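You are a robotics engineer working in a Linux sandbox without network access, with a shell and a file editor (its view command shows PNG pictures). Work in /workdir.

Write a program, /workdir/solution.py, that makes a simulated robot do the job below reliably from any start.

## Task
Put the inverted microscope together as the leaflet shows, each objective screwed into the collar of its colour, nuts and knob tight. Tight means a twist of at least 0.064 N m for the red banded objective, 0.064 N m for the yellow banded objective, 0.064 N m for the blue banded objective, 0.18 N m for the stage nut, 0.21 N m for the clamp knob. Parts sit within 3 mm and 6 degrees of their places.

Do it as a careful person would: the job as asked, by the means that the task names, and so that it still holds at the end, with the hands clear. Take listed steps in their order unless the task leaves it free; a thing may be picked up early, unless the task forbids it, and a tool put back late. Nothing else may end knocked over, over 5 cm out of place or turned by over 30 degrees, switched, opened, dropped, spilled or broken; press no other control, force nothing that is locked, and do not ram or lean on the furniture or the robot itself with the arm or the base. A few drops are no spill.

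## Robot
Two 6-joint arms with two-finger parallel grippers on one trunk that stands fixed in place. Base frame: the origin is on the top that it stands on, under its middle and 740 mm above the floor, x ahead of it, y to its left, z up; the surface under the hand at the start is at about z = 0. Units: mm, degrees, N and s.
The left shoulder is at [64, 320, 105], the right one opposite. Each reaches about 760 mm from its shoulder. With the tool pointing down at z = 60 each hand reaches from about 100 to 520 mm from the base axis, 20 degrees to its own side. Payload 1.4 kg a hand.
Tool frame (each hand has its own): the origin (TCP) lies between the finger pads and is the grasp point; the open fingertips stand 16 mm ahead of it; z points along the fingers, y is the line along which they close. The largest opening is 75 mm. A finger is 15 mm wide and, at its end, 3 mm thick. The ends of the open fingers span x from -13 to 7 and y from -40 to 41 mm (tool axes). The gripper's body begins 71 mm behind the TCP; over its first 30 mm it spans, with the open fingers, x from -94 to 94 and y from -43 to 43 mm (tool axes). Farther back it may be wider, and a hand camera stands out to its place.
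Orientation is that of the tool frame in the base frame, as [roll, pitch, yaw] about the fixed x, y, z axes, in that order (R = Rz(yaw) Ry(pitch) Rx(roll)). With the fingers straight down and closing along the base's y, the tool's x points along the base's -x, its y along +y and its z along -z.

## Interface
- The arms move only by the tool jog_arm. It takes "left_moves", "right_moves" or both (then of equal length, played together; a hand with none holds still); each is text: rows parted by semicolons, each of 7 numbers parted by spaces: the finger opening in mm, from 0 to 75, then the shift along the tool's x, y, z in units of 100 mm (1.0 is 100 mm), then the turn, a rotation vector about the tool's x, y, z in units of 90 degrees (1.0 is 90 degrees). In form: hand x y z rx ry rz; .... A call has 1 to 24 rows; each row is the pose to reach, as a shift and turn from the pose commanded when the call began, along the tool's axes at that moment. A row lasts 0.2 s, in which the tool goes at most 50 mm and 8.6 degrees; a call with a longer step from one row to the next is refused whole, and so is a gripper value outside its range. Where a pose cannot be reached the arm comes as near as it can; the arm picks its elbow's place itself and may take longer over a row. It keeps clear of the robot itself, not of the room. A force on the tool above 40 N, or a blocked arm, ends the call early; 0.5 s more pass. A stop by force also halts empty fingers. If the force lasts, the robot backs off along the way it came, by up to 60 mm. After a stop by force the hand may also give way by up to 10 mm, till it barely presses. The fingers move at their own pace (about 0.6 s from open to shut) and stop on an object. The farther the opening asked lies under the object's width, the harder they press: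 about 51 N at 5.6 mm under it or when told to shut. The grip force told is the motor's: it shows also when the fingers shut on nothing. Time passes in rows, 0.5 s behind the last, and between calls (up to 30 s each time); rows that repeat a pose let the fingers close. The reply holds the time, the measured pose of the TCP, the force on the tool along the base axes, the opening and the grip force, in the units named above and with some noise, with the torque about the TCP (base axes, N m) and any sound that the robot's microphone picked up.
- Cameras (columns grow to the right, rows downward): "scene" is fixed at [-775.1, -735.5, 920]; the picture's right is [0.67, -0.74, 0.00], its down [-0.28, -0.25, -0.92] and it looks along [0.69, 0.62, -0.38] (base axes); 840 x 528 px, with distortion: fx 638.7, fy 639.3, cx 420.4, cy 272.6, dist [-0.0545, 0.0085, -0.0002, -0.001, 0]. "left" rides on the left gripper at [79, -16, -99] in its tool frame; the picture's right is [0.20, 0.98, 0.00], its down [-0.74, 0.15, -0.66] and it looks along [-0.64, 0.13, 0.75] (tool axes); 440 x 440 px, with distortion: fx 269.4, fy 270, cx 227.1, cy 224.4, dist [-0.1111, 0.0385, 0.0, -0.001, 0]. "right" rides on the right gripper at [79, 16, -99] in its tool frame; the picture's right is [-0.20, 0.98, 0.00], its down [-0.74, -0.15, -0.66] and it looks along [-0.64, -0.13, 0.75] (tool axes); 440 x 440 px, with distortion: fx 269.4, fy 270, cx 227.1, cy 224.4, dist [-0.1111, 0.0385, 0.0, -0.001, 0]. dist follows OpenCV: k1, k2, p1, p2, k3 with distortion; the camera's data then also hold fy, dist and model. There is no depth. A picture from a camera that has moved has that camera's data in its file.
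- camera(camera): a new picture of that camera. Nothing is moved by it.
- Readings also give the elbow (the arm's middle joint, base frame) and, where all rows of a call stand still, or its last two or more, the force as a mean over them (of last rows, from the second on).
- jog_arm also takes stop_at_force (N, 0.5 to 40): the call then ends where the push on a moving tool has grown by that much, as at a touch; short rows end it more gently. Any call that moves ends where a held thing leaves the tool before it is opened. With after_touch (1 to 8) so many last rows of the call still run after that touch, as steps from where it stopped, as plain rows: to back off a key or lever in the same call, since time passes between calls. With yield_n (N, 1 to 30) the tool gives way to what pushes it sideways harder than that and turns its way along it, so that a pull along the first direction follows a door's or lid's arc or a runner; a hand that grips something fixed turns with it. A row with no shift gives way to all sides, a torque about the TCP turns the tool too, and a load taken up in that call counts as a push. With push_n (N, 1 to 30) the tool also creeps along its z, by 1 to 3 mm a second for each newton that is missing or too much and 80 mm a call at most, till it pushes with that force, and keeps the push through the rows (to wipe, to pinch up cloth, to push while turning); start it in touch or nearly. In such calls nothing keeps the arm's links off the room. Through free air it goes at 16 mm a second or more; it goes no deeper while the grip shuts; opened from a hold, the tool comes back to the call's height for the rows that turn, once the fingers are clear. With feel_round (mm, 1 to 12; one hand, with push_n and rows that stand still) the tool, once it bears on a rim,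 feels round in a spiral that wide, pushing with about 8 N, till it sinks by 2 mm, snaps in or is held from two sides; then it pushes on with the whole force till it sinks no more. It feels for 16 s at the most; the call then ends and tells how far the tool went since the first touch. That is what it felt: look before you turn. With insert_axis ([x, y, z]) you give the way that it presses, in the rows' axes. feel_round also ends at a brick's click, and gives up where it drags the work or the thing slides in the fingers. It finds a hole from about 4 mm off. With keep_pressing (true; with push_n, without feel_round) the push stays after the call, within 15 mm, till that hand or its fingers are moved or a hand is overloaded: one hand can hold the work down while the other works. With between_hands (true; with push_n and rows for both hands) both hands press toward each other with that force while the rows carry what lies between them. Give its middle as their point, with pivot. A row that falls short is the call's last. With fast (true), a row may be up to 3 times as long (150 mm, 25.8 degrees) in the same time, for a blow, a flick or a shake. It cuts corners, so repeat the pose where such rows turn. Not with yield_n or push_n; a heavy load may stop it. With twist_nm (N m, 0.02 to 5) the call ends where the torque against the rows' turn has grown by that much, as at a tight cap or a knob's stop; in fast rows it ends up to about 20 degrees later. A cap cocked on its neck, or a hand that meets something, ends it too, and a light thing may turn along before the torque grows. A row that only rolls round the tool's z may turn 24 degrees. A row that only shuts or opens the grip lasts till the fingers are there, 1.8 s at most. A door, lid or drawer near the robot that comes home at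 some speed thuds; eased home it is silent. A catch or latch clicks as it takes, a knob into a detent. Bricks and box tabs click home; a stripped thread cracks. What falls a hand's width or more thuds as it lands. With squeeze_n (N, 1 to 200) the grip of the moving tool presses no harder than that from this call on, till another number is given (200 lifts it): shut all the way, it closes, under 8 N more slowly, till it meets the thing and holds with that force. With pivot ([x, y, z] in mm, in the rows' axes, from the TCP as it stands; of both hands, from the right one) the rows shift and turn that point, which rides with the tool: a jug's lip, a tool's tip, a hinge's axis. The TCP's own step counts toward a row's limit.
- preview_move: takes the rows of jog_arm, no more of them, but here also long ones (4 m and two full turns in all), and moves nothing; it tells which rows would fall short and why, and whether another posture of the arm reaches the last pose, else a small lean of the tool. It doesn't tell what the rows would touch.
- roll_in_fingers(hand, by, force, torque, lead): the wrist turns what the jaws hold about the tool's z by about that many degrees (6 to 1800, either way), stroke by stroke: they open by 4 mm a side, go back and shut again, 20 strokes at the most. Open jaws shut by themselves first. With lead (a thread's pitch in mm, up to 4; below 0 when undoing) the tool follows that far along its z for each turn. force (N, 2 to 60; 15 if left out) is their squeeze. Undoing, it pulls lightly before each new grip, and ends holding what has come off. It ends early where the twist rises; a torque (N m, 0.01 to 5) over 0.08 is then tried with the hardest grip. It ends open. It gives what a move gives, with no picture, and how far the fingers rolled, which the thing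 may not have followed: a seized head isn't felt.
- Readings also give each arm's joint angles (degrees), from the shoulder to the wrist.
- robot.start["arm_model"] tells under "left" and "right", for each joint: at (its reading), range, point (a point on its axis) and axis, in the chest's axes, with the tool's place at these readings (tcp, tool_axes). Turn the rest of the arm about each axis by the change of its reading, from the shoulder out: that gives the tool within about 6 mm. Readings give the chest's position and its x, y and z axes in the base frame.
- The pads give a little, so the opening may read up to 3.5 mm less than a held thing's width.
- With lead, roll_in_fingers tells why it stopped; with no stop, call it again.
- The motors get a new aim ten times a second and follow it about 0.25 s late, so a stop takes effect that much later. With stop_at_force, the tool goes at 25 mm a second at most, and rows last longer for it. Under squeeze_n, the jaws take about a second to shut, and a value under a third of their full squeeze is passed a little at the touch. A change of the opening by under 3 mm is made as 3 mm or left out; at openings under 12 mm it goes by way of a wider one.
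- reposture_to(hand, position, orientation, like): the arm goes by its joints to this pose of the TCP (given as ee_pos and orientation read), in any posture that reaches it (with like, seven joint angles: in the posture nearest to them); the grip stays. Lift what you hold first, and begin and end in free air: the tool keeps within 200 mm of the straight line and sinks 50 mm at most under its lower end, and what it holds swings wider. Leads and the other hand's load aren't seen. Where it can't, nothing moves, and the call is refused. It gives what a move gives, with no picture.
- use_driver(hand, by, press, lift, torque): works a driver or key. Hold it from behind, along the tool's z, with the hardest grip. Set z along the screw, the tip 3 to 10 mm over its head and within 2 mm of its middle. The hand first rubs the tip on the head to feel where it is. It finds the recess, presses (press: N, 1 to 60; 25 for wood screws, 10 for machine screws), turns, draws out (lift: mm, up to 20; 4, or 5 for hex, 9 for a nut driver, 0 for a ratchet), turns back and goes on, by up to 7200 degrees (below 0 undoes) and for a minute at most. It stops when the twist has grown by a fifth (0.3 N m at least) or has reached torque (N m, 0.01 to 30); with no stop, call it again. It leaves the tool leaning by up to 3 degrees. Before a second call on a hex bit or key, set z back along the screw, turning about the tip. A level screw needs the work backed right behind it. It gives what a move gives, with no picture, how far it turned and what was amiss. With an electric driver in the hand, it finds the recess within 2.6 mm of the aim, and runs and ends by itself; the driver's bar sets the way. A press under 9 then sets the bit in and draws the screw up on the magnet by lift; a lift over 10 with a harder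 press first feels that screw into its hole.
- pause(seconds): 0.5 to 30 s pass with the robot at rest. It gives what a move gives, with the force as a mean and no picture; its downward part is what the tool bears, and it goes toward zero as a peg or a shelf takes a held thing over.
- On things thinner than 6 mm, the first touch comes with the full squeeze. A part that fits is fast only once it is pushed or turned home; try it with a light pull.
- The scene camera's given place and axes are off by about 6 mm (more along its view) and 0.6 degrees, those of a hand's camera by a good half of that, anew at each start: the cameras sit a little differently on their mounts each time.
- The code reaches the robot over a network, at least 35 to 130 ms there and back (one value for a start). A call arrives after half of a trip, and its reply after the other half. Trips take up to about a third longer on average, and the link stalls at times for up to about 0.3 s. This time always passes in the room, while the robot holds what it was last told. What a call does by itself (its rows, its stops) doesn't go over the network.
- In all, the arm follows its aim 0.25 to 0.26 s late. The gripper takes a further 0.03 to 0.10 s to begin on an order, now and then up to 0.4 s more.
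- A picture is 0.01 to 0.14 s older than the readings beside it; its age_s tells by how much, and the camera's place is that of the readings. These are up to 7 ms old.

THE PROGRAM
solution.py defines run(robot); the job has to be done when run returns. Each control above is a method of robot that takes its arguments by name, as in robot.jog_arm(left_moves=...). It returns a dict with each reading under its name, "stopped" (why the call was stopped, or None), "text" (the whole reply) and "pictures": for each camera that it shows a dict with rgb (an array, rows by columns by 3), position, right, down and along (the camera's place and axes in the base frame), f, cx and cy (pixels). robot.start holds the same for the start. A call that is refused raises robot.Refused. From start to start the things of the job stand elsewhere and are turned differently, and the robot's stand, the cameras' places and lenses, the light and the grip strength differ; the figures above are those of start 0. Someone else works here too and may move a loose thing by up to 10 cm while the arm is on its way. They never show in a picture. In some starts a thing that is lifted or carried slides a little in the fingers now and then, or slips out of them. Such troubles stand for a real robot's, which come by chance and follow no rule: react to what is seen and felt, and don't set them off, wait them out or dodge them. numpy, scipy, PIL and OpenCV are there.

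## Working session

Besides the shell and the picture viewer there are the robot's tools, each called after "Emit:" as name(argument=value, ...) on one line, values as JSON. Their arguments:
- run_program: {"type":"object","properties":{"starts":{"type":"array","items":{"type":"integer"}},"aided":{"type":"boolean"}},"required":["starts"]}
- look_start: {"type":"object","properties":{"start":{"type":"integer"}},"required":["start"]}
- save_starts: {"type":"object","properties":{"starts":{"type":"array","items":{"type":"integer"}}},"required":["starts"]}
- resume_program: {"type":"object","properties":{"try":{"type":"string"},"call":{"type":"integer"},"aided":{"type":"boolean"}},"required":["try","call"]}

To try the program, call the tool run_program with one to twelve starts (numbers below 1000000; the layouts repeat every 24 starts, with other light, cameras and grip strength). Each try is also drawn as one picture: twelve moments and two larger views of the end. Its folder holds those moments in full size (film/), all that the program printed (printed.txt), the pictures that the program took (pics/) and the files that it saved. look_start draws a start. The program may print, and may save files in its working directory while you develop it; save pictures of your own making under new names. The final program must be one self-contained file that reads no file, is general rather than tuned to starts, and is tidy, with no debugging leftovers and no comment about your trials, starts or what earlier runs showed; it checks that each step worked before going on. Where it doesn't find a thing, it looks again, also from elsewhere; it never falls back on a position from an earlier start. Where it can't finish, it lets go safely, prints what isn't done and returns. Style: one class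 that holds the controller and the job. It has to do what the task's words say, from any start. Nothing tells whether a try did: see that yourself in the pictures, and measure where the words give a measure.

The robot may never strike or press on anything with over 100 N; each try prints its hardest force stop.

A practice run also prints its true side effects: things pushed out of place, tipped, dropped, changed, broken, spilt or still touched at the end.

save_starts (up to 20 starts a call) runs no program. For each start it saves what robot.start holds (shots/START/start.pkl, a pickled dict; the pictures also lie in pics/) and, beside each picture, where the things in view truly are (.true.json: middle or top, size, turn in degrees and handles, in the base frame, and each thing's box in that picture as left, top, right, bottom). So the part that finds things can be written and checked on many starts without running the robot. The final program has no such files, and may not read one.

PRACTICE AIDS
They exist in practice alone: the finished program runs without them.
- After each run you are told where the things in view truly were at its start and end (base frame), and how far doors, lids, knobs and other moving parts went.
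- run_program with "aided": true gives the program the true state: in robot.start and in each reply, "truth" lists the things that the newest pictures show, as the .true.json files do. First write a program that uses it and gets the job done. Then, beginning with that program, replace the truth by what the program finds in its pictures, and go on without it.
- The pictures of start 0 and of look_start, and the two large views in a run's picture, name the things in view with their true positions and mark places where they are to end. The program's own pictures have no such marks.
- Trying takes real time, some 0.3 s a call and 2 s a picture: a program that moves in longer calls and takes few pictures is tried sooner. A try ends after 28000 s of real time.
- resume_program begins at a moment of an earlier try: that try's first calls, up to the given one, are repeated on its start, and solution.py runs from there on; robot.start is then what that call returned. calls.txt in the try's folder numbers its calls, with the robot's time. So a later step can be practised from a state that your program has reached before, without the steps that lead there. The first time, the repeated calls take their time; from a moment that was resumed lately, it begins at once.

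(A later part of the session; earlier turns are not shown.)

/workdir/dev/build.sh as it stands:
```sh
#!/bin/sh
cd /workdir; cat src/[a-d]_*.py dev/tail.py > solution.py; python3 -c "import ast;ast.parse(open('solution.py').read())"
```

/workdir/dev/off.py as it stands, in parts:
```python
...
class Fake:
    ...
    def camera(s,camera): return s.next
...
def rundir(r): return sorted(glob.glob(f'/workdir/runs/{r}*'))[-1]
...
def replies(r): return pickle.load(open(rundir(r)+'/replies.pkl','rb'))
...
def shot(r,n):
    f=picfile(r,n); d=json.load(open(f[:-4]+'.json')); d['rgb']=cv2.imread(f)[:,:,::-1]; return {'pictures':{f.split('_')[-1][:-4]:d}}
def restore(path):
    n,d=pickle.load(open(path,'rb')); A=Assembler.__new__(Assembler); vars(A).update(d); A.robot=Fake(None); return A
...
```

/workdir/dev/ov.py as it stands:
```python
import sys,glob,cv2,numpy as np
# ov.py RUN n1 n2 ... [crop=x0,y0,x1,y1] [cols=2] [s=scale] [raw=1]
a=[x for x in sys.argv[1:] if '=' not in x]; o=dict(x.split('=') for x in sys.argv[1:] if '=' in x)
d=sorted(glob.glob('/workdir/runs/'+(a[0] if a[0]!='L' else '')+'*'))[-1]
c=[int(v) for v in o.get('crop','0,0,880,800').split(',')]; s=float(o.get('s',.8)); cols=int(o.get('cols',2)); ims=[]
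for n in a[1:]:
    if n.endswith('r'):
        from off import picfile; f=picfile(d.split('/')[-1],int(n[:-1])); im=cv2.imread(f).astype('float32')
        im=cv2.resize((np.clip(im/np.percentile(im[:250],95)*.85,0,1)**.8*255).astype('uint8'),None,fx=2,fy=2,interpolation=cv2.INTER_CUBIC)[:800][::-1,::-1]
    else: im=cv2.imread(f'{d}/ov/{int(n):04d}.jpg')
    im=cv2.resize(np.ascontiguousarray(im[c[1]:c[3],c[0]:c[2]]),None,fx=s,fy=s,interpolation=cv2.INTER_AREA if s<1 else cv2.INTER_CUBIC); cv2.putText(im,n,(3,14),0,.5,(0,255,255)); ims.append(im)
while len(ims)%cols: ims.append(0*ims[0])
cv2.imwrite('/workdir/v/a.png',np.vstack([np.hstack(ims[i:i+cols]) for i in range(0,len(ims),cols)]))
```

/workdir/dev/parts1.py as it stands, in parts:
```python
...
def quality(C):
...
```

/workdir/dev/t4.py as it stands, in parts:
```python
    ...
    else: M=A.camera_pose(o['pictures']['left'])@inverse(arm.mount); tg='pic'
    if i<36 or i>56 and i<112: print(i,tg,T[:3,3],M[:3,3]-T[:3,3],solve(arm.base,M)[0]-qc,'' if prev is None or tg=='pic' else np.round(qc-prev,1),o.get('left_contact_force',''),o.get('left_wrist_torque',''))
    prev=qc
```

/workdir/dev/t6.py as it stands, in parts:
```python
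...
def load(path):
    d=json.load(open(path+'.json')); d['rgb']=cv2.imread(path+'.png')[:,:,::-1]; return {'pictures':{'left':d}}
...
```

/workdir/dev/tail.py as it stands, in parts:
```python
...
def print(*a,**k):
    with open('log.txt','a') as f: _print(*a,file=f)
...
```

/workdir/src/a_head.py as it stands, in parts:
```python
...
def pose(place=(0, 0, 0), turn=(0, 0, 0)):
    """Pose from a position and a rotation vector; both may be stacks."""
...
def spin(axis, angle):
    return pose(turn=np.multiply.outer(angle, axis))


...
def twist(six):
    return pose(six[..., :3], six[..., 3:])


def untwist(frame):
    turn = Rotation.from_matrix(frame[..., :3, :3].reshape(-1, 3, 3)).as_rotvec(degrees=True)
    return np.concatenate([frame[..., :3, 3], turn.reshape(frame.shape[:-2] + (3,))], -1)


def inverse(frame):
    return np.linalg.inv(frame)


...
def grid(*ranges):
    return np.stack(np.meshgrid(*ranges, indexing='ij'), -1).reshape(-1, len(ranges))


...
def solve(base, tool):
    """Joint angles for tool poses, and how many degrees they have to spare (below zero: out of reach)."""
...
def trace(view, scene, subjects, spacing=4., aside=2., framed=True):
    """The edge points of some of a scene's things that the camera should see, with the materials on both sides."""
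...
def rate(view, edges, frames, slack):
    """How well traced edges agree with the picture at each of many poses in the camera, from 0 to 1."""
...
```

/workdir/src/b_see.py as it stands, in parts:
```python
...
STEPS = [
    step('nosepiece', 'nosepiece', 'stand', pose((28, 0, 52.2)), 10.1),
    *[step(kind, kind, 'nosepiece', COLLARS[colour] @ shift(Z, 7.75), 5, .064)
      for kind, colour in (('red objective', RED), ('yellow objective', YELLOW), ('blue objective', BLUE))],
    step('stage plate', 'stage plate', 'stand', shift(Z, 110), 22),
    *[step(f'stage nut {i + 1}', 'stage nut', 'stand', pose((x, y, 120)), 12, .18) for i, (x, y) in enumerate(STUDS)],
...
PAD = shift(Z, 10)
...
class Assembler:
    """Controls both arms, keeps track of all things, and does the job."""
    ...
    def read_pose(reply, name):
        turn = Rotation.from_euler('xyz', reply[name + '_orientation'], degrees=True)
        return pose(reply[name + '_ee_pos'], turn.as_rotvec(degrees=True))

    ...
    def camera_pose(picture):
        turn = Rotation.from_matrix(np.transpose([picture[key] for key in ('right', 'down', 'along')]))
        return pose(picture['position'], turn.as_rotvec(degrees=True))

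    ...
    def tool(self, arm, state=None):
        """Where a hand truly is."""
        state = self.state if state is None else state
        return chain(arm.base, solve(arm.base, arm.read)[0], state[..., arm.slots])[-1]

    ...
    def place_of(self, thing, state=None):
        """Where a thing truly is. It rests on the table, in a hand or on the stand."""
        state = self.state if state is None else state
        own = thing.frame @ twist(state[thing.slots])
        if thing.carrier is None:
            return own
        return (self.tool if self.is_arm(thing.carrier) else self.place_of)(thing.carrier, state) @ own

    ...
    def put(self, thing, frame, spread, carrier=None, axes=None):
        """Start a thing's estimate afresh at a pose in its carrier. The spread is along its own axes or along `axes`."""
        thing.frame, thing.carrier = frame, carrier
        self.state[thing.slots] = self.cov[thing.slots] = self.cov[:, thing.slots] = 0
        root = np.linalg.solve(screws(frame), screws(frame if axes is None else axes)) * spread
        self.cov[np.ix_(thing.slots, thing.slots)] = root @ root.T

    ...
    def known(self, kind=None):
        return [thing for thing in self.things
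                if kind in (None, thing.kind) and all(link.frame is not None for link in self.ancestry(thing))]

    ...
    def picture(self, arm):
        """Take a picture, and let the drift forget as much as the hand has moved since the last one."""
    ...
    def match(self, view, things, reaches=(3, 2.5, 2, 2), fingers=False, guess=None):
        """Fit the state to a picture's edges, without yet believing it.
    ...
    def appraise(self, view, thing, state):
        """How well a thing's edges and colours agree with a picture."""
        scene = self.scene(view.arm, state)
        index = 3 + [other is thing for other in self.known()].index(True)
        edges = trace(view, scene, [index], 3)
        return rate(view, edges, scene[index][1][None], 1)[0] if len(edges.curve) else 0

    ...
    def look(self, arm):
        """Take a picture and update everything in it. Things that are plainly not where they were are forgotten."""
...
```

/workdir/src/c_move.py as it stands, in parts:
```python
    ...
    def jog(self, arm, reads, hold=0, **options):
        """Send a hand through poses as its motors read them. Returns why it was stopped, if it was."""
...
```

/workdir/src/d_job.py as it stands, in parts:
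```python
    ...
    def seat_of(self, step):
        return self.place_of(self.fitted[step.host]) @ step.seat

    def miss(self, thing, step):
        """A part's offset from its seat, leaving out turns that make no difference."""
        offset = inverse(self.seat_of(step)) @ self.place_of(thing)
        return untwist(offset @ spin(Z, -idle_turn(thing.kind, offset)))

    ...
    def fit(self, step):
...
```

```bash
cd /workdir; dev/L "plan yellow" ; python3 dev/ov.py L 177 179 177r 179r crop=240,100,640,500 s=1.2 cols=2
```

```text
[150 319s] plan yellow objective left cost 26.53 pitch 14 width 22.5 stroke 120 [[67. 27. 89. 50. 2. -7.] [-10. 5. 105. 58. 3. -16.]]
[150 319s] travel left [[-4. 10. 96. 74. -1. 1.] [11. 3. 89. 73. -1. 4.] [67. 26. 77. 65. 2. -7.]] 14 [6.18 46.2]
[153 325s] look left 101/128 s3 {'yellow objective': 0.7, 'clamp knob': 0.6, 'eyecup': 0.77}
[155 329s] look left 101/139 s10 {'yellow objective': 0.67, 'clamp knob': 0.58}
[158 333s] settled [-0.63 -0.5 -1.35 0.04 0.17 0.03] 2
[159 334s] gripped 21.1 22.5 [0.55 0.07 1.44 -0.16 0.02 -0.04] 51.2
[161 337s] look left 51/65 s5 {'yellow objective': 0.25, 'clamp knob': 0.61, 'eyecup': 0.79}
[161 337s] in hand [-0.63 0. -1.33 -0. 0.16 -0.] 21.1 [0.3 -0.7 -2.8]
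[161 337s] travel left [[67. 26. 76. 64. 1. -6.] [43. 17. 73. 68. 2. -10.] [6. 7. 80. 76. 2. -10.] [-10. 5. 101. 62. 3. -16.]] 100 [25.7 9.]
[165 346s] look left 486/662 s10 {'stand': 0.85, 'nosepiece': 0.47, 'red objective': 0.69, 'yellow objective': 0.18, 'condenser': 0.84}
[168 350s] settled [-0.43 0.37 -0.19 0.11 -0.1 -0.26] 2
[169 350s] look left 452/661 s19 {'stand': 0.81, 'nosepiece': 0.44, 'red objective': 0.7, 'yellow objective': 0.22, 'condenser': 0.8}
[169 350s] lined [-0.3 -1.42 7.6 -0.03 0.08 0.]
[173 355s] settled [-0.87 -0.34 -0.81 0.07 -0.1 0.] 2
[174 355s] look left 467/656 s4 {'stand': 0.86, 'nosepiece': 0.45, 'red objective': 0.69, 'yellow objective': 0.2, 'condenser': 0.82}
[174 355s] lined [-1.02 0.95 7.07 0.03 0.15 0.]
[176 358s] settled [-0.16 0.02 0.01 0.04 0.06 -0.01] 1
[177 358s] look left 482/658 s6 {'stand': 0.86, 'nosepiece': 0.48, 'red objective': 0.71, 'yellow objective': 0.24, 'condenser': 0.82}
[177 358s] lined [0.02 0.75 8.15 0.01 -0.06 0.]
[177 358s] CK yellow objective lined up
 [178] TEXT ["stopped in row 2 (left hand): the force on the tool changed by as much as was asked; the commanded pose now lies on the row's line, as far along as the tool got"]
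[178 359s] pressed [-1.86 -0.28 5.69 -0.04 0.31 -0.] [-3.7 0.9 -0.2]
[179 359s] look left 500/718 s16 {'stand': 0.85, 'nosepiece': 0.49, 'red objective': 0.7, 'yellow objective': 0.31, 'condenser': 0.84}
[179 359s] CK yellow objective stuck [-5.14 -1.9 7.58 -0.98 1.44 -0.]
Traceback (most recent call last):
 File "solution.py", line 1411, in run
 else: A.assemble()
 ~~~~~~~~~~^^
 File "solution.py", line 1361, in assemble
 self.fit(step)
 ~~~~~~~~^^^^^^
 File "solution.py", line 1342, in fit
 raise RuntimeError('stop')
RuntimeError: stop
```

View /workdir/v/a.png

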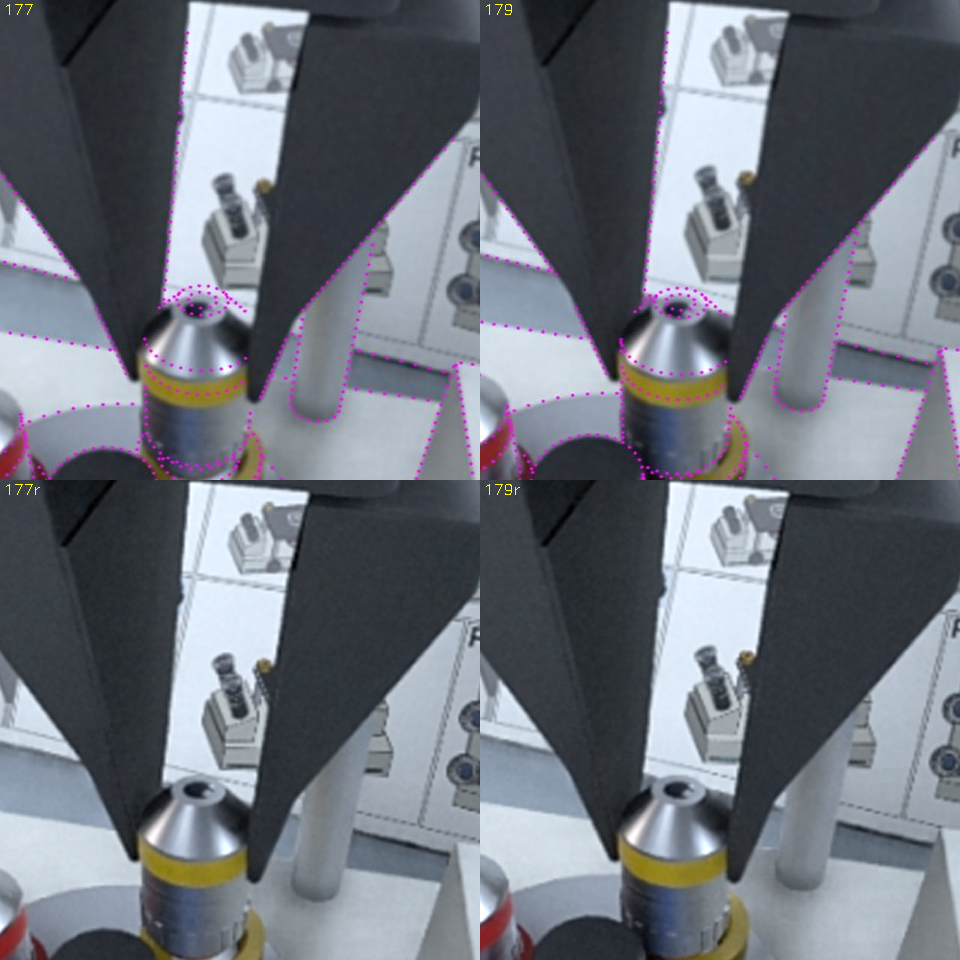

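```bash
cd /workdir; python3 dev/ov.py L 153 155 161 165 crop=300,280,540,520 s=2 cols=2; cat runs/013_start0/printed.txt | tail -20; ls runs/013_start0
```

```text
.fit(step)
    ~~~~~~~~^^^^^^
  File "solution.py", line 1342, in fit
    raise RuntimeError('stop')
RuntimeError: stop

real time 131 cpu 10
calls.txt
ck
end.pkl
film
film.png
log.txt
ov
pics
printed.txt
replies.pkl
solution.py
```

View /workdir/v/a.png

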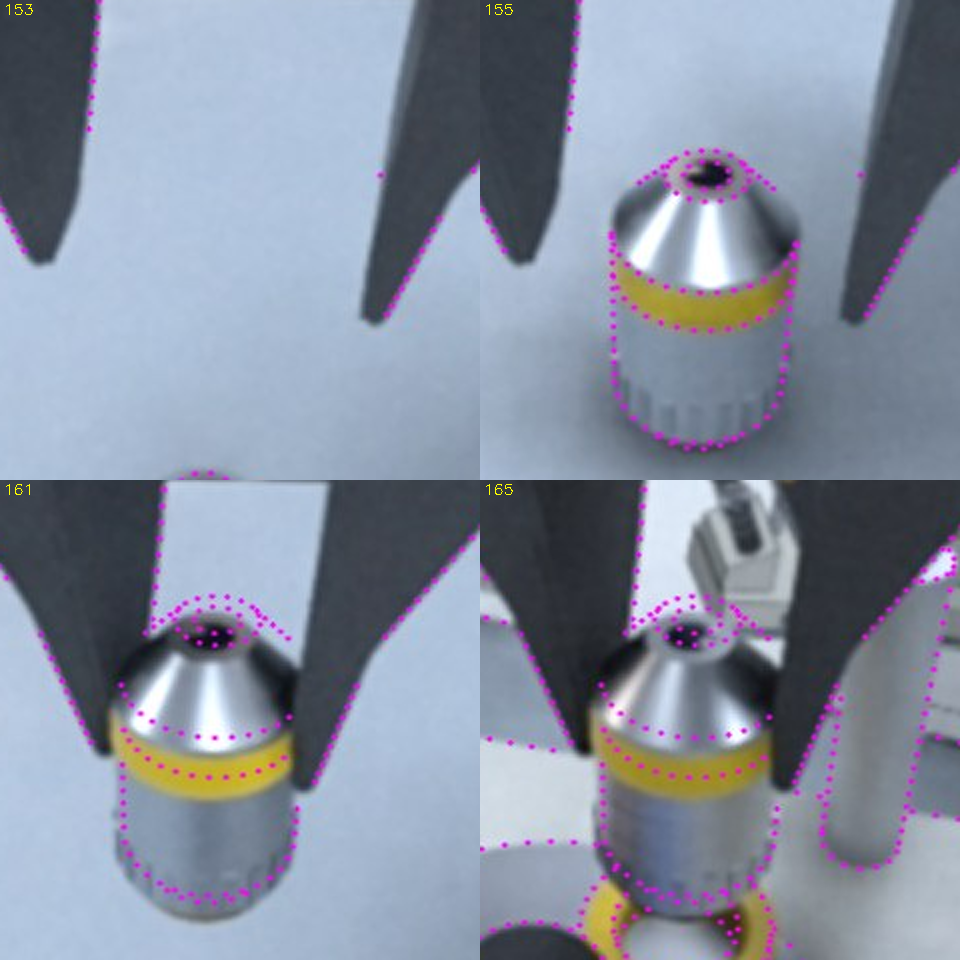

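```bash
cd /workdir; cat > dev/t1.py <<'EOF'
from off import *
R=replies('013')
for n,name,kw,o in R:
    if 153<=n<=161: print(n,name,{k:v for k,v in kw.items() if 'moves' not in k},o.get('left_ee_pos'),o.get('left_orientation'),o.get('left_finger_gap'),o.get('left_contact_force'))
A=restore(rundir('013')+'/ck/177.pkl'); arm=A.arms[0]; th=arm.held
for n in (161,165,177,179):
    A=restore(rundir('013')+'/ck/177.pkl'); arm=A.arms[0]; th=arm.held
    A.robot.next=shot('013',n); view=A.picture(arm)
    scene=A.scene(arm,A.state); i=3+[t is th for t in A.known()].index(True)
    edges=trace(view,scene,[i],4,3); ih=inverse(A.tool(arm))@A.place_of(th)
    mv=grid(np.arange(-7,7.1,1),np.arange(-7,7.1,1),np.arange(-12,12.1,3))
    fr=PAD@pose(mv[:,[0]]*X+mv[:,[1]]*Z,mv[:,[2]]*Y)@inverse(PAD)@ih
    t=time.time(); r=rate(view,edges,inverse(A.camera(arm))@A.tool(arm)@fr,1); 
    o=np.argsort(-r)[:5]; print(n,time.time()-t,[(mv[k].tolist(),round(r[k],2)) for k in o])
    for k in o[:3]:
        A.put(th,fr[k],(3,.4,3,.7,4,.7),arm,PAD); fit=A.match(view,[th]); 
        print('   ',untwist(inverse(PAD)@inverse(A.tool(arm,fit.state))@A.place_of(th,fit.state)@inverse(ih)@PAD),fit.quality[id(th)],A.appraise(view,th,fit.state), np.sqrt(np.diag(fit.cov)[th.slots]))
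EOF
python3 dev/t1.py
cat > dev/s1.py <<'EOF'
arm=A.arms[0]; step=STEPS[2]
axis=inverse(A.tool(arm))[:3,:3]@-A.seat_of(step)[:3,2]
print(A.miss(arm.held,step),axis)
A.jog(arm,[arm.aim],1,push_n=10,feel_round=5,insert_axis=axis.tolist())
print(A.robot.t,A.miss(arm.held,step),arm.force,A.robot.last['text'])
A.look(arm)
print(A.miss(arm.held,step))
EOF
echo "/workdir/runs/013_start0/ck/179.pkl /workdir/dev/s1.py" > dev/resume.txt; dev/build.sh
```

```text
153 camera {'camera': 'left'} None None None None
154 jog_arm {'stop_at_force': 15} [215.7, 666.3, 42.5] [179.8, 13.3, -106.4] 38.1 [-0.6, 0.5, 1.3]
155 camera {'camera': 'left'} None None None None
156 jog_arm {} [216.5, 666.6, 40.9] [179.9, 13.3, -106.4] 38.1 [0.6, 0.0, 2.7]
157 jog_arm {} [216.4, 666.3, 37.7] [179.9, 13.4, -106.4] 38.1 [-0.2, 2.2, 1.1]
158 jog_arm {} [216.9, 666.7, 38.0] [-180.0, 13.6, -106.6] 38.1 [0.7, 2.8, 0.2]
159 jog_arm {'squeeze_n': 200} [217.9, 668.0, 39.7] [-180.0, 13.7, -106.6] 21.1 [-0.8, -1.6, -0.8]
160 jog_arm {} [217.8, 668.0, 105.2] [-180.0, 13.6, -106.5] 21.1 [0.3, -0.7, -2.8]
161 camera {'camera': 'left'} None None None None
161 0.18954205513000488 [([3.0, 0.0, 0.0], np.float64(0.63)), ([3.0, -1.0, 0.0], np.float64(0.63)), ([4.0, -2.0, 0.0], np.float64(0.61)), ([3.0, 0.0, 3.0], np.float64(0.6)), ([2.0, 1.0, 0.0], np.float64(0.59))]
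    [ 3.47 -0.04 -1.05  0.43  0.06 -0.12] 0.8890258939580764 0.6480104581918167 [0.16 0.35 0.33 0.43 0.22 0.7 ]
    [ 3.54 -0.03 -1.18  0.4  -0.08 -0.11] 0.8880866425992778 0.6498825699219084 [0.16 0.34 0.33 0.43 0.22 0.7 ]
    [ 3.58 -0.03 -1.26  0.47 -0.24 -0.13] 0.8872727272727271 0.6480740769883393 [0.16 0.35 0.33 0.44 0.23 0.7 ]
165 0.17727947235107422 [([3.0, -1.0, 0.0], np.float64(0.55)), ([4.0, -2.0, 0.0], np.float64(0.53)), ([3.0, 0.0, 3.0], np.float64(0.53)), ([4.0, -1.0, 3.0], np.float64(0.5)), ([4.0, -2.0, -3.0], np.float64(0.5))]
    [ 2.98  0.14 -0.41 -0.04 -0.31  0.03] 0.9039576506175951 0.5523317205323164 [0.16 0.33 0.33 0.38 0.23 0.7 ]
    [ 3.27  0.17 -0.78  0.01 -0.2   0.03] 0.8386855862584016 0.5469093990428254 [0.16 0.32 0.33 0.38 0.23 0.7 ]
    [ 3.14  0.13 -0.63  0.02 -0.28  0.02] 0.8913536677590118 0.5530257506408927 [0.16 0.35 0.32 0.39 0.23 0.7 ]
177 0.1824185848236084 [([3.0, -1.0, 0.0], np.float64(0.49)), ([3.0, 0.0, 3.0], np.float64(0.48)), ([4.0, -2.0, 0.0], np.float64(0.47)), ([6.0, -3.0, 9.0], np.float64(0.46)), ([4.0, -1.0, 3.0], np.float64(0.46))]
    [ 3.3  -0.02 -0.8   0.01  0.23 -0.01] 0.766674993754684 0.48028566642256265 [0.16 0.38 0.33 0.43 0.23 0.7 ]
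    [ 3.56 -0.08 -0.92  0.24  1.05 -0.07] 0.721760391198044 0.46979656576535056 [0.16 0.36 0.34 0.4  0.22 0.7 ]
    [ 3.93 -0.11 -1.38  0.21  1.25 -0.08] 0.6832928713308319 0.4596508581387369 [0.16 0.34 0.34 0.4  0.22 0.7 ]
179 0.18457531929016113 [([3.0, -1.0, 0.0], np.float64(0.48)), ([3.0, 0.0, 3.0], np.float64(0.46)), ([2.0, 0.0, 0.0], np.float64(0.44)), ([4.0, -2.0, 0.0], np.float64(0.44)), ([2.0, 1.0, 0.0], np.float64(0.44))]
    [ 3.24 -0.14 -0.95  0.33 -0.65 -0.1 ] 0.7723378212974297 0.465499383942271 [0.16 0.3  0.34 0.35 0.23 0.7 ]
    [ 3.26 -0.09 -0.8   0.28 -0.01 -0.07] 0.7424425634824667 0.4627324463066796 [0.17 0.32 0.34 0.38 0.24 0.7 ]
    [ 3.17 -0.17 -1.    0.3  -1.18 -0.1 ] 0.7596034696406444 0.46337166040150474 [0.16 0.3  0.35 0.34 0.23 0.7 ]
```

Emit:
resume_program(try="013_start0", call=179)

```text
start 0: the program ran to its end; ended at 377 s after 2 calls; force stops 0; side effects: im lens yellow is still touched; picture: runs/014_start0/film.png
truly, at the start (base frame, mm): microscope stand middle [330.0, 290.0, 66.0], turned -82.0 degrees; nosepiece middle [195.0, 531.0, 13.0], turned -90.0 degrees; stage plate middle [195.0, 22.0, 5.0], turned -100.0 degrees; dish ring middle [379.0, 525.0, 9.0], turned -89.0 degrees; culture dish middle [370.0, -114.0, 7.0], turned -116.0 degrees; lamp pillar middle [320.0, -25.0, 91.0], turned -54.0 degrees; lamp arm middle [468.0, -80.0, 11.0], turned -101.0 degrees; condenser middle [492.0, 531.0, 24.0], turned -72.0 degrees; light filter middle [197.0, -142.0, 7.0], turned -65.0 degrees; lamp housing middle [477.0, 617.0, 25.0], turned -86.0 degrees; eyepiece middle [267.0, 634.0, 27.0], turned -112.0 degrees; eyecup middle [380.0, 619.0, 10.0], turned -108.0 degrees; eyepiece middle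 [536.0, 681.0, 27.0], turned -124.0 degrees; eyecup middle [424.0, 692.0, 10.0], turned -65.0 degrees; red banded objective middle [107.0, 511.0, 17.0], turned -103.0 degrees; yellow banded objective middle [216.0, 670.0, 20.0], turned -78.0 degrees
truly, at the end (base frame, mm): microscope stand middle [330.0, 290.0, 66.0], turned -82.0 degrees; nosepiece middle [335.0, 253.0, 65.0], turned -84.0 degrees; stage plate middle [195.0, 22.0, 5.0], turned -100.0 degrees; lamp pillar middle [320.0, -25.0, 91.0], turned -54.0 degrees; lamp arm middle [468.0, -80.0, 11.0], turned -101.0 degrees; condenser middle [492.0, 531.0, 24.0], turned -72.0 degrees; light filter middle [197.0, -142.0, 7.0], turned -65.0 degrees; lamp housing middle [477.0, 617.0, 25.0], turned -86.0 degrees; eyepiece middle [218.0, 601.0, 27.0], turned -115.0 degrees; eyepiece middle [536.0, 681.0, 27.0], turned -124.0 degrees; red banded objective middle [332.0, 281.0, 77.0], turned -97.0 degrees; yellow banded objective middle [356.0, 244.0, 85.0], turned -144.0 degrees; stage nut middle [357.0, 46.0, 7.0], turned -80.0 degrees; clamp knob middle [315.0, 695.0, 8.0], turned -70.0 degrees; leaflet middle [588.0, 271.0, 133.0], turned -91.0 degrees; tube cap middle [272.0, -679.0, 227.0], turned -22.0 degrees
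real time 24 cpu 1
```

```bash
cd /workdir; W=900 dev/L | grep -v joint; python3 - <<'EOF'
import sys; sys.path.insert(0,'dev')
from off import *
for n,name,kw,o in replies('014'): print(o['text'])
EOF
```

```text
[-5.14 -1.9 7.58 -0.98 1.44 -0.] [0.24 -0. 0.97]
 [180] TEXT ['the left tool went since the first touch: [-0.9, 1.2, 0.4]']
376.9 [-5.76 0.24 7.16 -2.84 -1.73 0.] [-1.4 -3.5 10.2] t: 376.9
left_ee_pos: [355.5, 246.7, 100.2]
left_orientation: [-176.7, 14.4, -172.8]
left_contact_force: [-1.4, -3.5, 10.2]
left_mean force: [-0.7, 0.11, 8.76]
left_wrist_torque: [-0.05, -0.02, 0.04]
left_finger_gap: 21.1
left_gripper_force: 50.6
left_elbow: [89.0, 295.9, 369.2]
right_ee_pos: [266.0, -420.5, 225.8]
right_orientation: [179.7, 22.9, 149.5]
right_contact_force: [-0.1, -0.2, -0.2]
right_mean force: [0.04, -0.01, 0.12]
right_wrist_torque: [0.03, 0.03, -0.02]
right_finger_gap: 74.9
right_gripper_force: 0.1
right_elbow: [22.0, -277.0, 361.0]
the left tool went since the first touch: [-0.9, 1.2, 0.4]
chest position: [-0.1, -0.1, 104.9]
chest axes: [[1.0, 0.0, 0.0001], [0.0, 1.0, 0.0001], [-0.0001, -0.0001, 1.0]]
[181 377s] look left 527/748 s73 {'stand': 0.84, 'nosepiece': 0.5, 'red objective': 0.71, 'yellow objective': 0.32, 'condenser': 0.82}
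[-4.83 -2.62 8.66 -2.45 -2.42 -0.]
t: 376.9
left_ee_pos: [355.5, 246.7, 100.2]
left_orientation: [-176.7, 14.4, -172.8]
left_contact_force: [-1.4, -3.5, 10.2]
left_mean force: [-0.7, 0.11, 8.76]
left_wrist_torque: [-0.05, -0.02, 0.04]
left_finger_gap: 21.1
left_gripper_force: 50.6
left_joint angles: [8.4, 2.0, 0.0, 107.5, 55.7, 90.6, 15.1]
left_elbow: [89.0, 295.9, 369.2]
right_ee_pos: [266.0, -420.5, 225.8]
right_orientation: [179.7, 22.9, 149.5]
right_contact_force: [-0.1, -0.2, -0.2]
right_mean force: [0.04, -0.01, 0.12]
right_wrist_torque: [0.03, 0.03, -0.02]
right_finger_gap: 74.9
right_gripper_force: 0.1
right_joint angles: [-30.5, -14.1, 0.0, 93.8, 77.5, 89.7, 0.0]
right_elbow: [22.0, -277.0, 361.0]
left joints allow a turn about the tool's z of: [140.0, -110.0]
the left tool went since the first touch: [-0.9, 1.2, 0.4]
chest position: [-0.1, -0.1, 104.9]
chest axes: [[1.0, 0.0, 0.0001], [0.0, 1.0, 0.0001], [-0.0001, -0.0001, 1.0]]
taken
```

```bash
cd /workdir; head -c 600 runs/014_start0/calls.txt; echo; cat > dev/t2.py <<'EOF'
from off import *
calls={}
for r in ('009','010','011','012','013'):
    try: R=replies(r)
    except Exception as e: print(r,e); continue
    print(r,R[0][0],R[-1][0])
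    for k in [k for k in calls if k>=R[0][0]]: del calls[k]
    for x in R: calls[x[0]]=x
pickle.dump(calls,open('/tmp/calls.pkl','wb'))
start=pickle.load(open('/workdir/shots/0/start.pkl','rb'))
A=Assembler(Fake(start)); arm=A.arms[0]; cmd=arm.read; qc=solve(arm.base,cmd)[0]
for n in sorted(calls):
    _,name,kw,o=calls[n]
    if 'left_moves' not in kw: continue
    rows=np.array([[float(v) for v in r.split()] for r in kw['left_moves'].split(';')])
    way=cmd@twist(rows[:,1:]*np.repeat([100,90],3)); Q=np.r_[[qc],solve(arm.base,way)[0]]
    read=A.read_pose(o,'left'); q=solve(arm.base,read)[0]
    cmd=way[-1]; qc=Q[-1]
    d=np.diff(Q,axis=0); 
    last=[]
    for j in range(6):
        s=0
        for v in d[::-1,j]:
            if s*v<0 and abs(v)>.005: break
            s+=v
        last.append(s)
    if n<112: print(n,'e',' '.join(f'{v:5.2f}' for v in qc-q),'| last',' '.join(f'{v:6.1f}' for v in last),'| q',' '.join(f'{v:4.0f}' for v in q[1:4]),'STOP' if o['stopped'] else '')
    if o['stopped']: cmd=read; qc=q
EOF
python3 dev/t2.py
```

```text
1 0.1 s camera
2 0.7 s camera
3 3.0 s jog_arm
4 3.1 s camera
5 3.8 s camera
6 6.1 s jog_arm
7 8.8 s jog_arm
8 12.2 s jog_arm
9 12.4 s camera
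10 20.4 s jog_arm
11 20.6 s camera
12 28.2 s jog_arm
13 28.3 s camera
14 34.0 s jog_arm
15 34.2 s camera
16 43.1 s jog_arm
17 44.3 s jog_arm
18 46.7 s jog_arm
19 46.8 s camera
20 54.1 s jog_arm
21 54.2 s camera
22 58.8 s jog_arm
23 58.9 s camera
24 63.3 s jog_arm
25 63.4 s camera
26 68.3 s jog_arm
27 71.0 s jog_arm
28 71.1 s camera
29 77.3 s jog_arm
30 77.4 s camera
31 82.8 s jog_arm
32 83.0 s camera
33 86.2 s jog_arm
34 88.7 s jog_arm
35 88.8 s camera
36
009 1 97
010 98 154
011 155 250
012 251 281
013 102 179
3 e -0.46 -0.11 -0.12 -0.23  0.10 -0.36 | last    0.0  -18.0   -2.6   -3.5    0.0   -0.0 | q  -17  100   73 
8 e -0.49  0.13 -0.16  0.19  0.25 -0.73 | last  -78.9  -19.8    8.8    8.9   -0.0  -78.3 | q  -37  109   82 
10 e  0.11  0.12 -0.15  0.10 -0.23  0.44 | last  -35.4   30.6  -20.0    0.8  -14.9   39.5 | q   -6   89   83 
12 e  0.15 -0.19  0.28 -0.52  0.11 -0.15 | last  -22.3   -3.3    3.9  -12.0    8.2  -30.5 | q   -9   92   71 
14 e  0.07 -0.27 -0.11  0.49  0.11  0.14 | last    1.6  -10.8   28.2    7.2    1.6   42.2 | q  -20  121   78 
16 e -0.01 -0.08  0.10 -0.04  0.15 -0.26 | last   73.0   15.4  -28.0   -0.8   17.9  -82.7 | q   -5   93   77 
17 e  0.01 -0.12  0.15 -0.08  0.39 -0.22 | last    3.2    0.7   -1.2   -0.0    0.8   -3.6 | q   -4   91   77 
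18 e  0.17  0.17  0.05 -0.22  0.24 -0.43 | last   11.8   15.9   -2.0  -10.0    3.4  -16.9 | q   11   89   67 
20 e  0.12  0.07  0.10 -0.43 -0.42  0.36 | last   10.1    2.7    3.3  -15.7  -18.6   55.4 | q   14   93   52 
22 e  0.16  0.07  0.07  0.31 -0.34  0.56 | last   31.7  -34.0   27.7   22.7  -10.7   60.3 | q  -20  120   74 
24 e  0.20  0.19 -0.18 -0.15  0.45 -0.39 | last    4.3    4.2    0.7   -7.7    4.5  -26.4 | q  -16  121   67 
26 e -0.23  0.08 -0.13  0.02 -0.16 -0.11 | last  -72.6   20.0  -38.0   13.8  -11.9   17.7 | q    4   83   80 
27 e -0.24  0.33 -0.81  0.43 -0.12  0.11 | last  -32.3   12.5  -12.4    1.1   -4.8    6.4 | q   17   72   81 
29 e  0.12  0.49 -0.58  0.30  0.28 -0.40 | last    2.7   14.0   -8.3    0.0   30.5 -111.3 | q   30   63   81 
31 e -0.10 -0.20  0.21 -0.17 -0.24  0.12 | last    3.2  -46.2   54.8   -4.2  -10.2   98.1 | q  -15  117   77 
33 e  0.20  0.17 -0.25 -0.22  0.36 -0.33 | last   -0.4    4.4  -13.7   -5.8    3.0  -29.1 | q  -11  104   72 
34 e  0.03  0.17 -0.16 -0.17  0.01 -0.28 | last    8.2   16.7  -14.6   -6.3    0.3  -20.9 | q    6   89   65 
36 e -0.06  0.36 -0.27  0.28 -0.34  0.07 | last   40.0   37.6  -41.6   13.8   -4.7   23.1 | q   43   48   79 
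38 e  0.16 -0.39  0.28 -0.27  0.13 -0.23 | last   37.6  -12.8   15.9   -8.9   16.7  -52.9 | q   31   63   70 
40 e -0.14  0.03 -0.09  0.22 -0.19 -0.07 | last  -36.9  -19.8   15.3    6.0   -4.3   16.6 | q   11   79   76 
41 e -0.05  0.12 -0.07 -0.16 -0.18  0.27 | last  -87.6  -11.8   27.2   -3.7  -10.4   36.8 | q   -1  106   73 
43 e -0.05 -0.03  0.04  0.02  0.42 -0.20 | last   -5.6   16.2  -27.9    1.8    5.7  -27.0 | q   15   78   74 
44 e -0.03 -0.27  0.89 -0.45  0.21 -0.32 | last   -0.7   16.6  -23.9    4.4    4.6  -22.1 | q   32   53   79 
46 e -0.10 -0.13  0.05 -0.03  0.45 -0.23 | last    5.8  -17.7   -0.0    3.1    1.4   -0.5 | q   14   54   82 
47 e  0.09  0.02 -0.09 -0.10 -0.19  0.23 | last   23.6    0.0    9.7   -1.1   -6.0   13.1 | q   14   64   81 
48 e  0.27  0.16 -0.09 -0.18 -0.34  0.24 | last   10.6    5.5    4.5    1.0   -1.2    3.5 | q   20   68   82 
50 e  0.03 -0.10  0.16 -0.41 -0.21  0.12 | last   -5.0   -4.5   17.0  -38.7  -13.1   25.1 | q   16   85   43 
52 e  0.19  0.26 -0.44  0.32  0.03  0.43 | last   33.1  -14.4   10.4   17.4    4.0   21.0 | q    1   96   60 
53 e -0.11  0.14  0.06 -0.03  0.22 -0.05 | last   34.8  -12.1   12.6   21.6    3.3   22.7 | q  -11  108   82 
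55 e  0.16  0.06  0.29 -0.49  0.20  0.08 | last   -3.6   24.8  -30.2   -2.8    1.7  -31.4 | q   14   78   80 
56 e -0.04  0.20 -0.15 -0.33  0.31 -0.24 | last   -5.1   17.1  -11.7   -2.3    1.1  -17.0 | q   31   67   77 
58 e  0.47 -0.42  0.14  0.07  0.27  0.27 | last   37.1  -60.8   63.0    5.2   36.6  -98.9 | q  -29  129   82 
60 e  0.00  0.36 -0.19 -0.33 -0.27  0.24 | last   14.8   42.6  -38.3  -18.4  -39.9  110.5 | q   12   91   64 
62 e -0.14  0.01  0.25 -0.57 -0.23  0.23 | last  -23.0    6.5   -4.1   -5.4  -16.9   31.8 | q   19   87   59 
64 e -0.00  0.26  0.01 -0.21  0.14 -0.31 | last    2.9  -22.8   26.2    0.3   14.0  -21.9 | q   -4  113   59 
66 e -0.13  0.33 -0.10 -0.34  0.17 -0.05 | last    0.4    3.5   11.6  -15.2    0.3   -0.3 | q   -0  125   44 
68 e  0.01  0.49 -0.39 -0.07  0.11  0.14 | last   -0.1    0.2    0.1   -0.1    0.4   -0.3 | q   -0  125   43 
69 e -0.04  0.46 -0.45  0.25  0.21  0.10 | last    0.1    0.2   -0.3    0.3    0.0    0.1 | q   -0  125   43 
70 e  0.07  0.13 -0.21  0.25  0.19  0.18 | last   -0.0    0.0   -0.1    0.3    0.1   -0.0 | q    0  125   44 
71 e  0.04 -0.08  0.03  0.07  0.24  0.22 | last    0.1   -0.3    0.2    0.1    0.0    0.1 | q    0  125   44 
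72 e  0.07  0.15 -0.15 -0.01  0.10  0.24 | last    0.0    0.0    0.0    0.0    0.0    0.0 | q    0  125   44 
73 e  0.07 -0.10 -0.25  0.25 -0.15  0.02 | last   -0.3   -3.6  -11.6   14.8    0.0   -0.1 | q   -3  113   58 
75 e  0.02 -0.50  0.43 -0.42  0.20 -0.09 | last  -26.8  -15.1  -10.6    6.2    8.0  -28.2 | q  -18  102   65 
76 e  0.14 -0.18  0.51 -0.21  0.20 -0.14 | last  -33.8    3.4    1.6   11.4    6.3  -38.7 | q  -15  104   77 
77 e -0.21 -0.16  0.45 -0.54  0.48 -0.23 | last   -7.2   15.6    1.7  -10.8    1.8   -8.4 | q    1  105   66 
79 e  0.01 -0.04  0.12 -0.39  0.34 -0.23 | last   -0.3    0.2    2.8   -2.9    0.3   -0.3 | q    1  109   63 
80 e  0.02 -0.20  0.42 -0.69  0.42 -0.23 | last    0.1    0.2    0.3   -0.6    0.2   -0.1 | q    1  109   63 
81 e  0.15 -0.14 -0.03 -0.30  0.01  0.02 | last    0.0   -0.1    0.3   -0.4    0.1   -0.0 | q    1  109   62 
82 e -0.04 -0.15  0.01 -0.10 -0.06 -0.03 | last    0.1    0.0   -0.3    0.2   -0.3    0.2 | q    1  109   62 
83 e  0.04 -0.18  0.02  0.09 -0.18 -0.00 | last   -0.1   -0.0   -0.0    0.2   -0.1    0.0 | q    1  109   62 
84 e -0.06 -0.04 -0.01  0.00 -0.15 -0.01 | last    0.0   -0.0    0.0    0.2   -0.1    0.0 | q    1  109   62 
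85 e  0.01 -0.03 -0.04 -0.06 -0.16  0.06 | last   -0.1    0.1   -0.0   -0.0    0.0   -0.0 | q    1  109   62 
86 e  0.03 -0.05 -0.07 -0.07 -0.16  0.09 | last    0.0    0.0   -0.0   -0.1   -0.0    0.1 | q    1  109   62 
88 e -0.06 -0.26  0.14 -0.16 -0.05  0.07 | last    0.0   -0.2    0.3   -0.1    0.1   -0.0 | q    1  109   62 
89 e -0.08 -0.31  0.54 -0.57  0.03  0.05 | last   -0.0    0.0    0.4   -0.5   -0.0   -0.0 | q    1  109   62 
90 e -0.13 -0.20  0.15 -0.23 -0.05  0.09 | last   -0.0   -0.0    0.7   -0.8   -0.0    0.1 | q    1  110   61 
91 e -0.12 -0.27  0.34 -0.33 -0.04  0.00 | last   -0.0    0.1    0.4   -0.5   -0.0   -0.0 | q    1  110   61 
92 e  0.10 -0.22  0.01  0.07 -0.06  0.11 | last   -0.0    0.1    0.5   -0.6   -0.0    0.0 | q    1  111   60 
93 e -0.05 -0.21  0.18 -0.11 -0.05  0.06 | last   -0.0    0.1    0.4   -0.5   -0.0   -0.0 | q    1  111   60 
94 e -0.03 -0.20  0.29 -0.23 -0.05  0.08 | last   -0.0    0.1    0.4   -0.5   -0.0   -0.0 | q    1  111   60 
95 e -0.07 -0.21  0.26 -0.18 -0.05  0.03 | last    0.0    0.1    0.5   -0.6   -0.0    0.1 | q    1  112   59 
96 e -0.15 -0.13  0.45 -0.44 -0.04 -0.04 | last   -0.0    0.1    0.5   -0.5   -0.0    0.0 | q    1  112   59 
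98 e -0.13 -0.29  0.13  0.00  0.04 -0.04 | last    0.1   -0.2   -0.7    0.8    0.1   -0.0 | q    1  112   59 
99 e -0.07 -0.24  0.15 -0.01 -0.04  0.01 | last    0.0    0.0    0.0    0.0    0.0    0.0 | q    1  111   59 
100 e -0.04 -0.35  0.04  0.13  0.11 -0.10 | last    0.0   -0.6   -5.8    6.3    0.1    0.0 | q    1  106   66 
102 e  0.41 -0.08 -0.30  0.25 -0.58  0.53 | last   25.7  -17.3   -0.5    4.8   -3.1   14.2 | q  -17  106   70 
103 e  0.32  0.07 -0.17  0.25 -0.19  0.43 | last   59.6   14.8    6.0    1.0   -6.0   33.0 | q   -2  111   71 
105 e -0.08 -0.10  0.01  0.03 -0.24 -0.01 | last    0.2    3.2   11.8  -15.2   -0.1    0.3 | q    1  123   56 
107 e -0.05 -0.03  0.10 -0.06 -0.21 -0.17 | last   -0.2    0.2    0.3   -0.4    0.0   -0.2 | q    1  123   56 
108 e -0.04  0.19 -0.16  0.11 -0.21 -0.37 | last   -0.0    0.2    0.0   -0.2   -0.0   -0.2 | q    1  124   56 
109 e  0.09  0.10 -0.01 -0.04 -0.21  0.06 | last    0.0    0.0    0.0    0.0    0.0    0.0 | q    1  124   56 
110 e  0.15  0.05 -0.47  0.69 -0.19 -0.18 | last   -0.3   -3.5  -12.1   15.7    0.0   -0.6 | q   -2  112   71 
```

```bash
cd /workdir; cat > dev/t2.py <<'EOF'
from off import *
calls=pickle.load(open('/tmp/calls.pkl','rb'))
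start=pickle.load(open('/workdir/shots/0/start.pkl','rb'))
A=Assembler(Fake(start)); arm=A.arms[0]; cmd=arm.read
for n in sorted(calls):
    _,name,kw,o=calls[n]
    h=solve(arm.base,cmd)[0][0]; R=spin(Z,-h)[:3,:3]
    if name=='camera' and kw['camera']=='left' and n>60:
        r='009' if n<98 else '010' if n<102 else '013'
        read=A.camera_pose(shot(r,n)['pictures']['left'])@inverse(arm.mount)
        if n>100: print(n,'   cam     ',' '.join(f'{v:5.1f}' for v in R@(read-cmd)[:3,3]))
    if 'left_moves' not in kw: continue
    rows=np.array([[float(v) for v in r.split()] for r in kw['left_moves'].split(';')])
    way=cmd@twist(rows[:,1:]*np.repeat([100,90],3)); read=A.read_pose(o,'left'); prev=cmd; cmd=way[-1]
    if n>100 or 63<n<97: print(n,f'{len(rows):2d}','read-cmd',' '.join(f'{v:5.1f}' for v in R@(read-cmd)[:3,3]),'| move',' '.join(f'{v:6.1f}' for v in R@(cmd-prev)[:3,3]),'STOP' if o['stopped'] else '',*[k[:5] for k in kw if 'moves' not in k])
    if o['stopped']: cmd=read
EOF
python3 dev/t2.py | awk '$1<122 || $1>149'
```

```text
64  9 read-cmd  -0.7  -0.2   1.1 | move -131.4   42.1   -5.5 
66  8 read-cmd  -1.6   0.1   0.9 | move    1.2    1.9  -63.9  stop_
68  2 read-cmd  -2.0  -0.4   0.4 | move   -0.8    0.5   -1.2 
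69  2 read-cmd  -1.0  -0.5   0.1 | move    0.6    0.7    0.3 
70  2 read-cmd  -0.0  -1.0  -0.3 | move   -0.7    0.2    0.3 
71  2 read-cmd   0.3  -1.0  -0.2 | move   -0.9    0.5    0.3 
72  7 read-cmd  -0.8  -0.7  -0.0 | move    0.0    0.0    0.0  squee
73  8 read-cmd  -0.2   0.1  -1.5 | move    0.4   -2.4   64.1 
75  7 read-cmd   0.0  -0.7  -0.3 | move  -33.4 -114.8  114.2 
76  7 read-cmd   0.1  -1.3   1.7 | move  -79.5 -131.9  -31.3 
77  7 read-cmd  -0.4  -0.2   1.3 | move   52.3  -34.3  -68.3 
79  5 read-cmd  -1.3  -0.9   0.4 | move   -0.6   -1.3  -13.0  stop_
80  2 read-cmd  -1.1  -1.2   1.0 | move    1.3    1.0   -1.9 
81  2 read-cmd  -1.4  -0.8  -0.8 | move    0.2    0.4   -0.9 
82  2 read-cmd  -0.4   0.4  -0.7 | move    0.3   -0.3    1.2 
83  2 read-cmd   0.4   0.3  -0.7 | move   -0.8   -1.0    0.2 
84  2 read-cmd  -0.0   0.7  -0.2 | move   -0.8   -0.1    0.1 
85  2 read-cmd  -0.4   0.4  -0.3 | move    0.2   -0.4   -0.4 
86  2 read-cmd  -0.6   0.3  -0.5 | move    0.3    0.2    0.0 
88  3 read-cmd   0.0   0.4  -0.5 | move   -0.7    0.4   -0.1 
89  3 read-cmd   0.1   0.3   1.0 | move    0.0   -0.0   -2.0 
90  4 read-cmd  -0.3   0.7  -0.2 | move    0.0   -0.0   -2.0 
91  3 read-cmd   0.2   0.7   0.3 | move    0.0   -0.0   -2.0 
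92  4 read-cmd   0.3  -0.4  -0.9 | move    0.0   -0.0   -2.0 
93  3 read-cmd   0.4   0.4  -0.1 | move    0.0   -0.0   -2.0 
94  3 read-cmd   0.4   0.3   0.4 | move    0.0   -0.0   -2.0 
95  4 read-cmd   0.5   0.5   0.2 | move    0.0   -0.0   -2.0 
96  4 read-cmd   0.3   0.9   1.4 | move    0.0   -0.0   -2.0 
101    cam        0.9   0.5  -1.1
102  7 read-cmd   0.6  -0.1  -1.6 | move  -59.6  103.3   72.2 
103 12 read-cmd   1.0  -0.3  -0.6 | move -129.7  191.9  -80.1 
104    cam        1.0  -1.1  -0.7
105  8 read-cmd   0.1   1.0  -0.3 | move    0.5    0.6  -64.4  stop_
106    cam        0.9   0.8  -0.6
107  2 read-cmd   0.3   0.9   0.3 | move   -0.2   -1.0   -2.0 
108  2 read-cmd  -0.2   1.0   0.0 | move    0.4   -0.3   -1.1 
109  4 read-cmd  -0.1   0.2   0.3 | move    0.0    0.0    0.0  squee
110  8 read-cmd   0.7   0.1  -2.1 | move   -0.5   -1.5   66.5 
111    cam        1.8   0.2  -1.9
112 10 read-cmd  -1.9   2.1  -3.2 | move  -57.8 -234.7  120.7 
113  9 read-cmd  -0.6  -1.4   0.9 | move  -55.0 -103.5 -105.8 
114    cam        0.3  -0.3   0.8
115  5 read-cmd  -0.8  -1.1   0.6 | move   -0.9   -0.7  -12.6  stop_
116  2 read-cmd  -0.9  -1.1   0.5 | move   -0.1    1.5   -3.5 
117  2 read-cmd   0.1  -1.1   0.4 | move    0.1    0.3   -0.7 
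118  2 read-cmd  -0.2  -0.8  -0.6 | move   -0.8    0.1   -0.0 
119    cam       -0.0   0.3  -0.9
120  3 read-cmd  -0.0  -0.8  -1.3 | move    0.5    0.2    1.3  stop_
121  2 read-cmd   0.2  -0.8  -1.8 | move   -0.1   -0.0    0.5 
150    cam        1.2   0.0  -1.0
151  6 read-cmd  -1.4  -0.5  -1.1 | move   16.5   76.5   61.9 
152 15 read-cmd  -3.1  -2.3  -0.8 | move  -75.4  331.1  -69.1 
153    cam       -2.7   1.5  -1.0
154  8 read-cmd  -2.7   1.5  -0.6 | move    1.1    1.6  -64.5  stop_
155    cam       -1.7   1.4  -0.5
156  2 read-cmd  -2.2   1.9   0.3 | move    0.1   -1.0   -2.5 
157  2 read-cmd  -3.0   2.5  -1.8 | move    0.5   -0.6   -1.2 
158  2 read-cmd  -3.2   2.9  -2.9 | move    0.7   -0.6    1.4 
159  4 read-cmd  -1.6   2.4  -1.2 | move    0.0    0.0    0.0  squee
160  8 read-cmd  -2.3   3.7  -3.4 | move    0.7   -1.1   67.8 
161    cam       -1.4   3.8  -3.2
162  7 read-cmd  -2.0   2.7  -2.3 | move  -45.6 -155.8   72.3 
163  9 read-cmd   0.6  -0.1  -1.2 | move -134.8 -195.1   16.1 
164  8 read-cmd  -1.1  -1.0  -0.3 | move  -32.3  -86.0  -78.5 
165    cam       -1.1  -1.0  -0.4
166  5 read-cmd  -1.4  -1.1   0.3 | move   -0.4   -0.7  -13.1  stop_
167  2 read-cmd  -0.9  -1.3  -0.3 | move    2.1    2.7   -2.3 
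168  2 read-cmd  -1.2  -1.5  -0.6 | move   -0.0    0.6    0.1 
169    cam       -1.2  -1.2  -0.7
170  3 read-cmd  -1.0  -0.2  -0.6 | move    0.5    1.7    0.3  stop_
171  2 read-cmd  -0.2  -0.1   0.1 | move   -0.2   -1.1   -0.0 
172  2 read-cmd   0.3  -0.4   0.5 | move   -0.7   -0.3   -0.6 
173  2 read-cmd  -0.5  -0.2  -0.6 | move   -0.5    0.2   -0.4 
174    cam       -0.7   0.2  -0.5
175  3 read-cmd   0.2  -0.5  -0.2 | move    0.6   -0.7    1.0  stop_
176  2 read-cmd  -0.1  -0.5  -0.3 | move   -0.6    0.3   -0.3 
177    cam        0.2  -0.3  -0.2
178  4 read-cmd  -1.8  -0.5   8.4 | move    0.1   -0.4  -11.0 STOP stop_
179    cam        0.0   0.3   0.0
```

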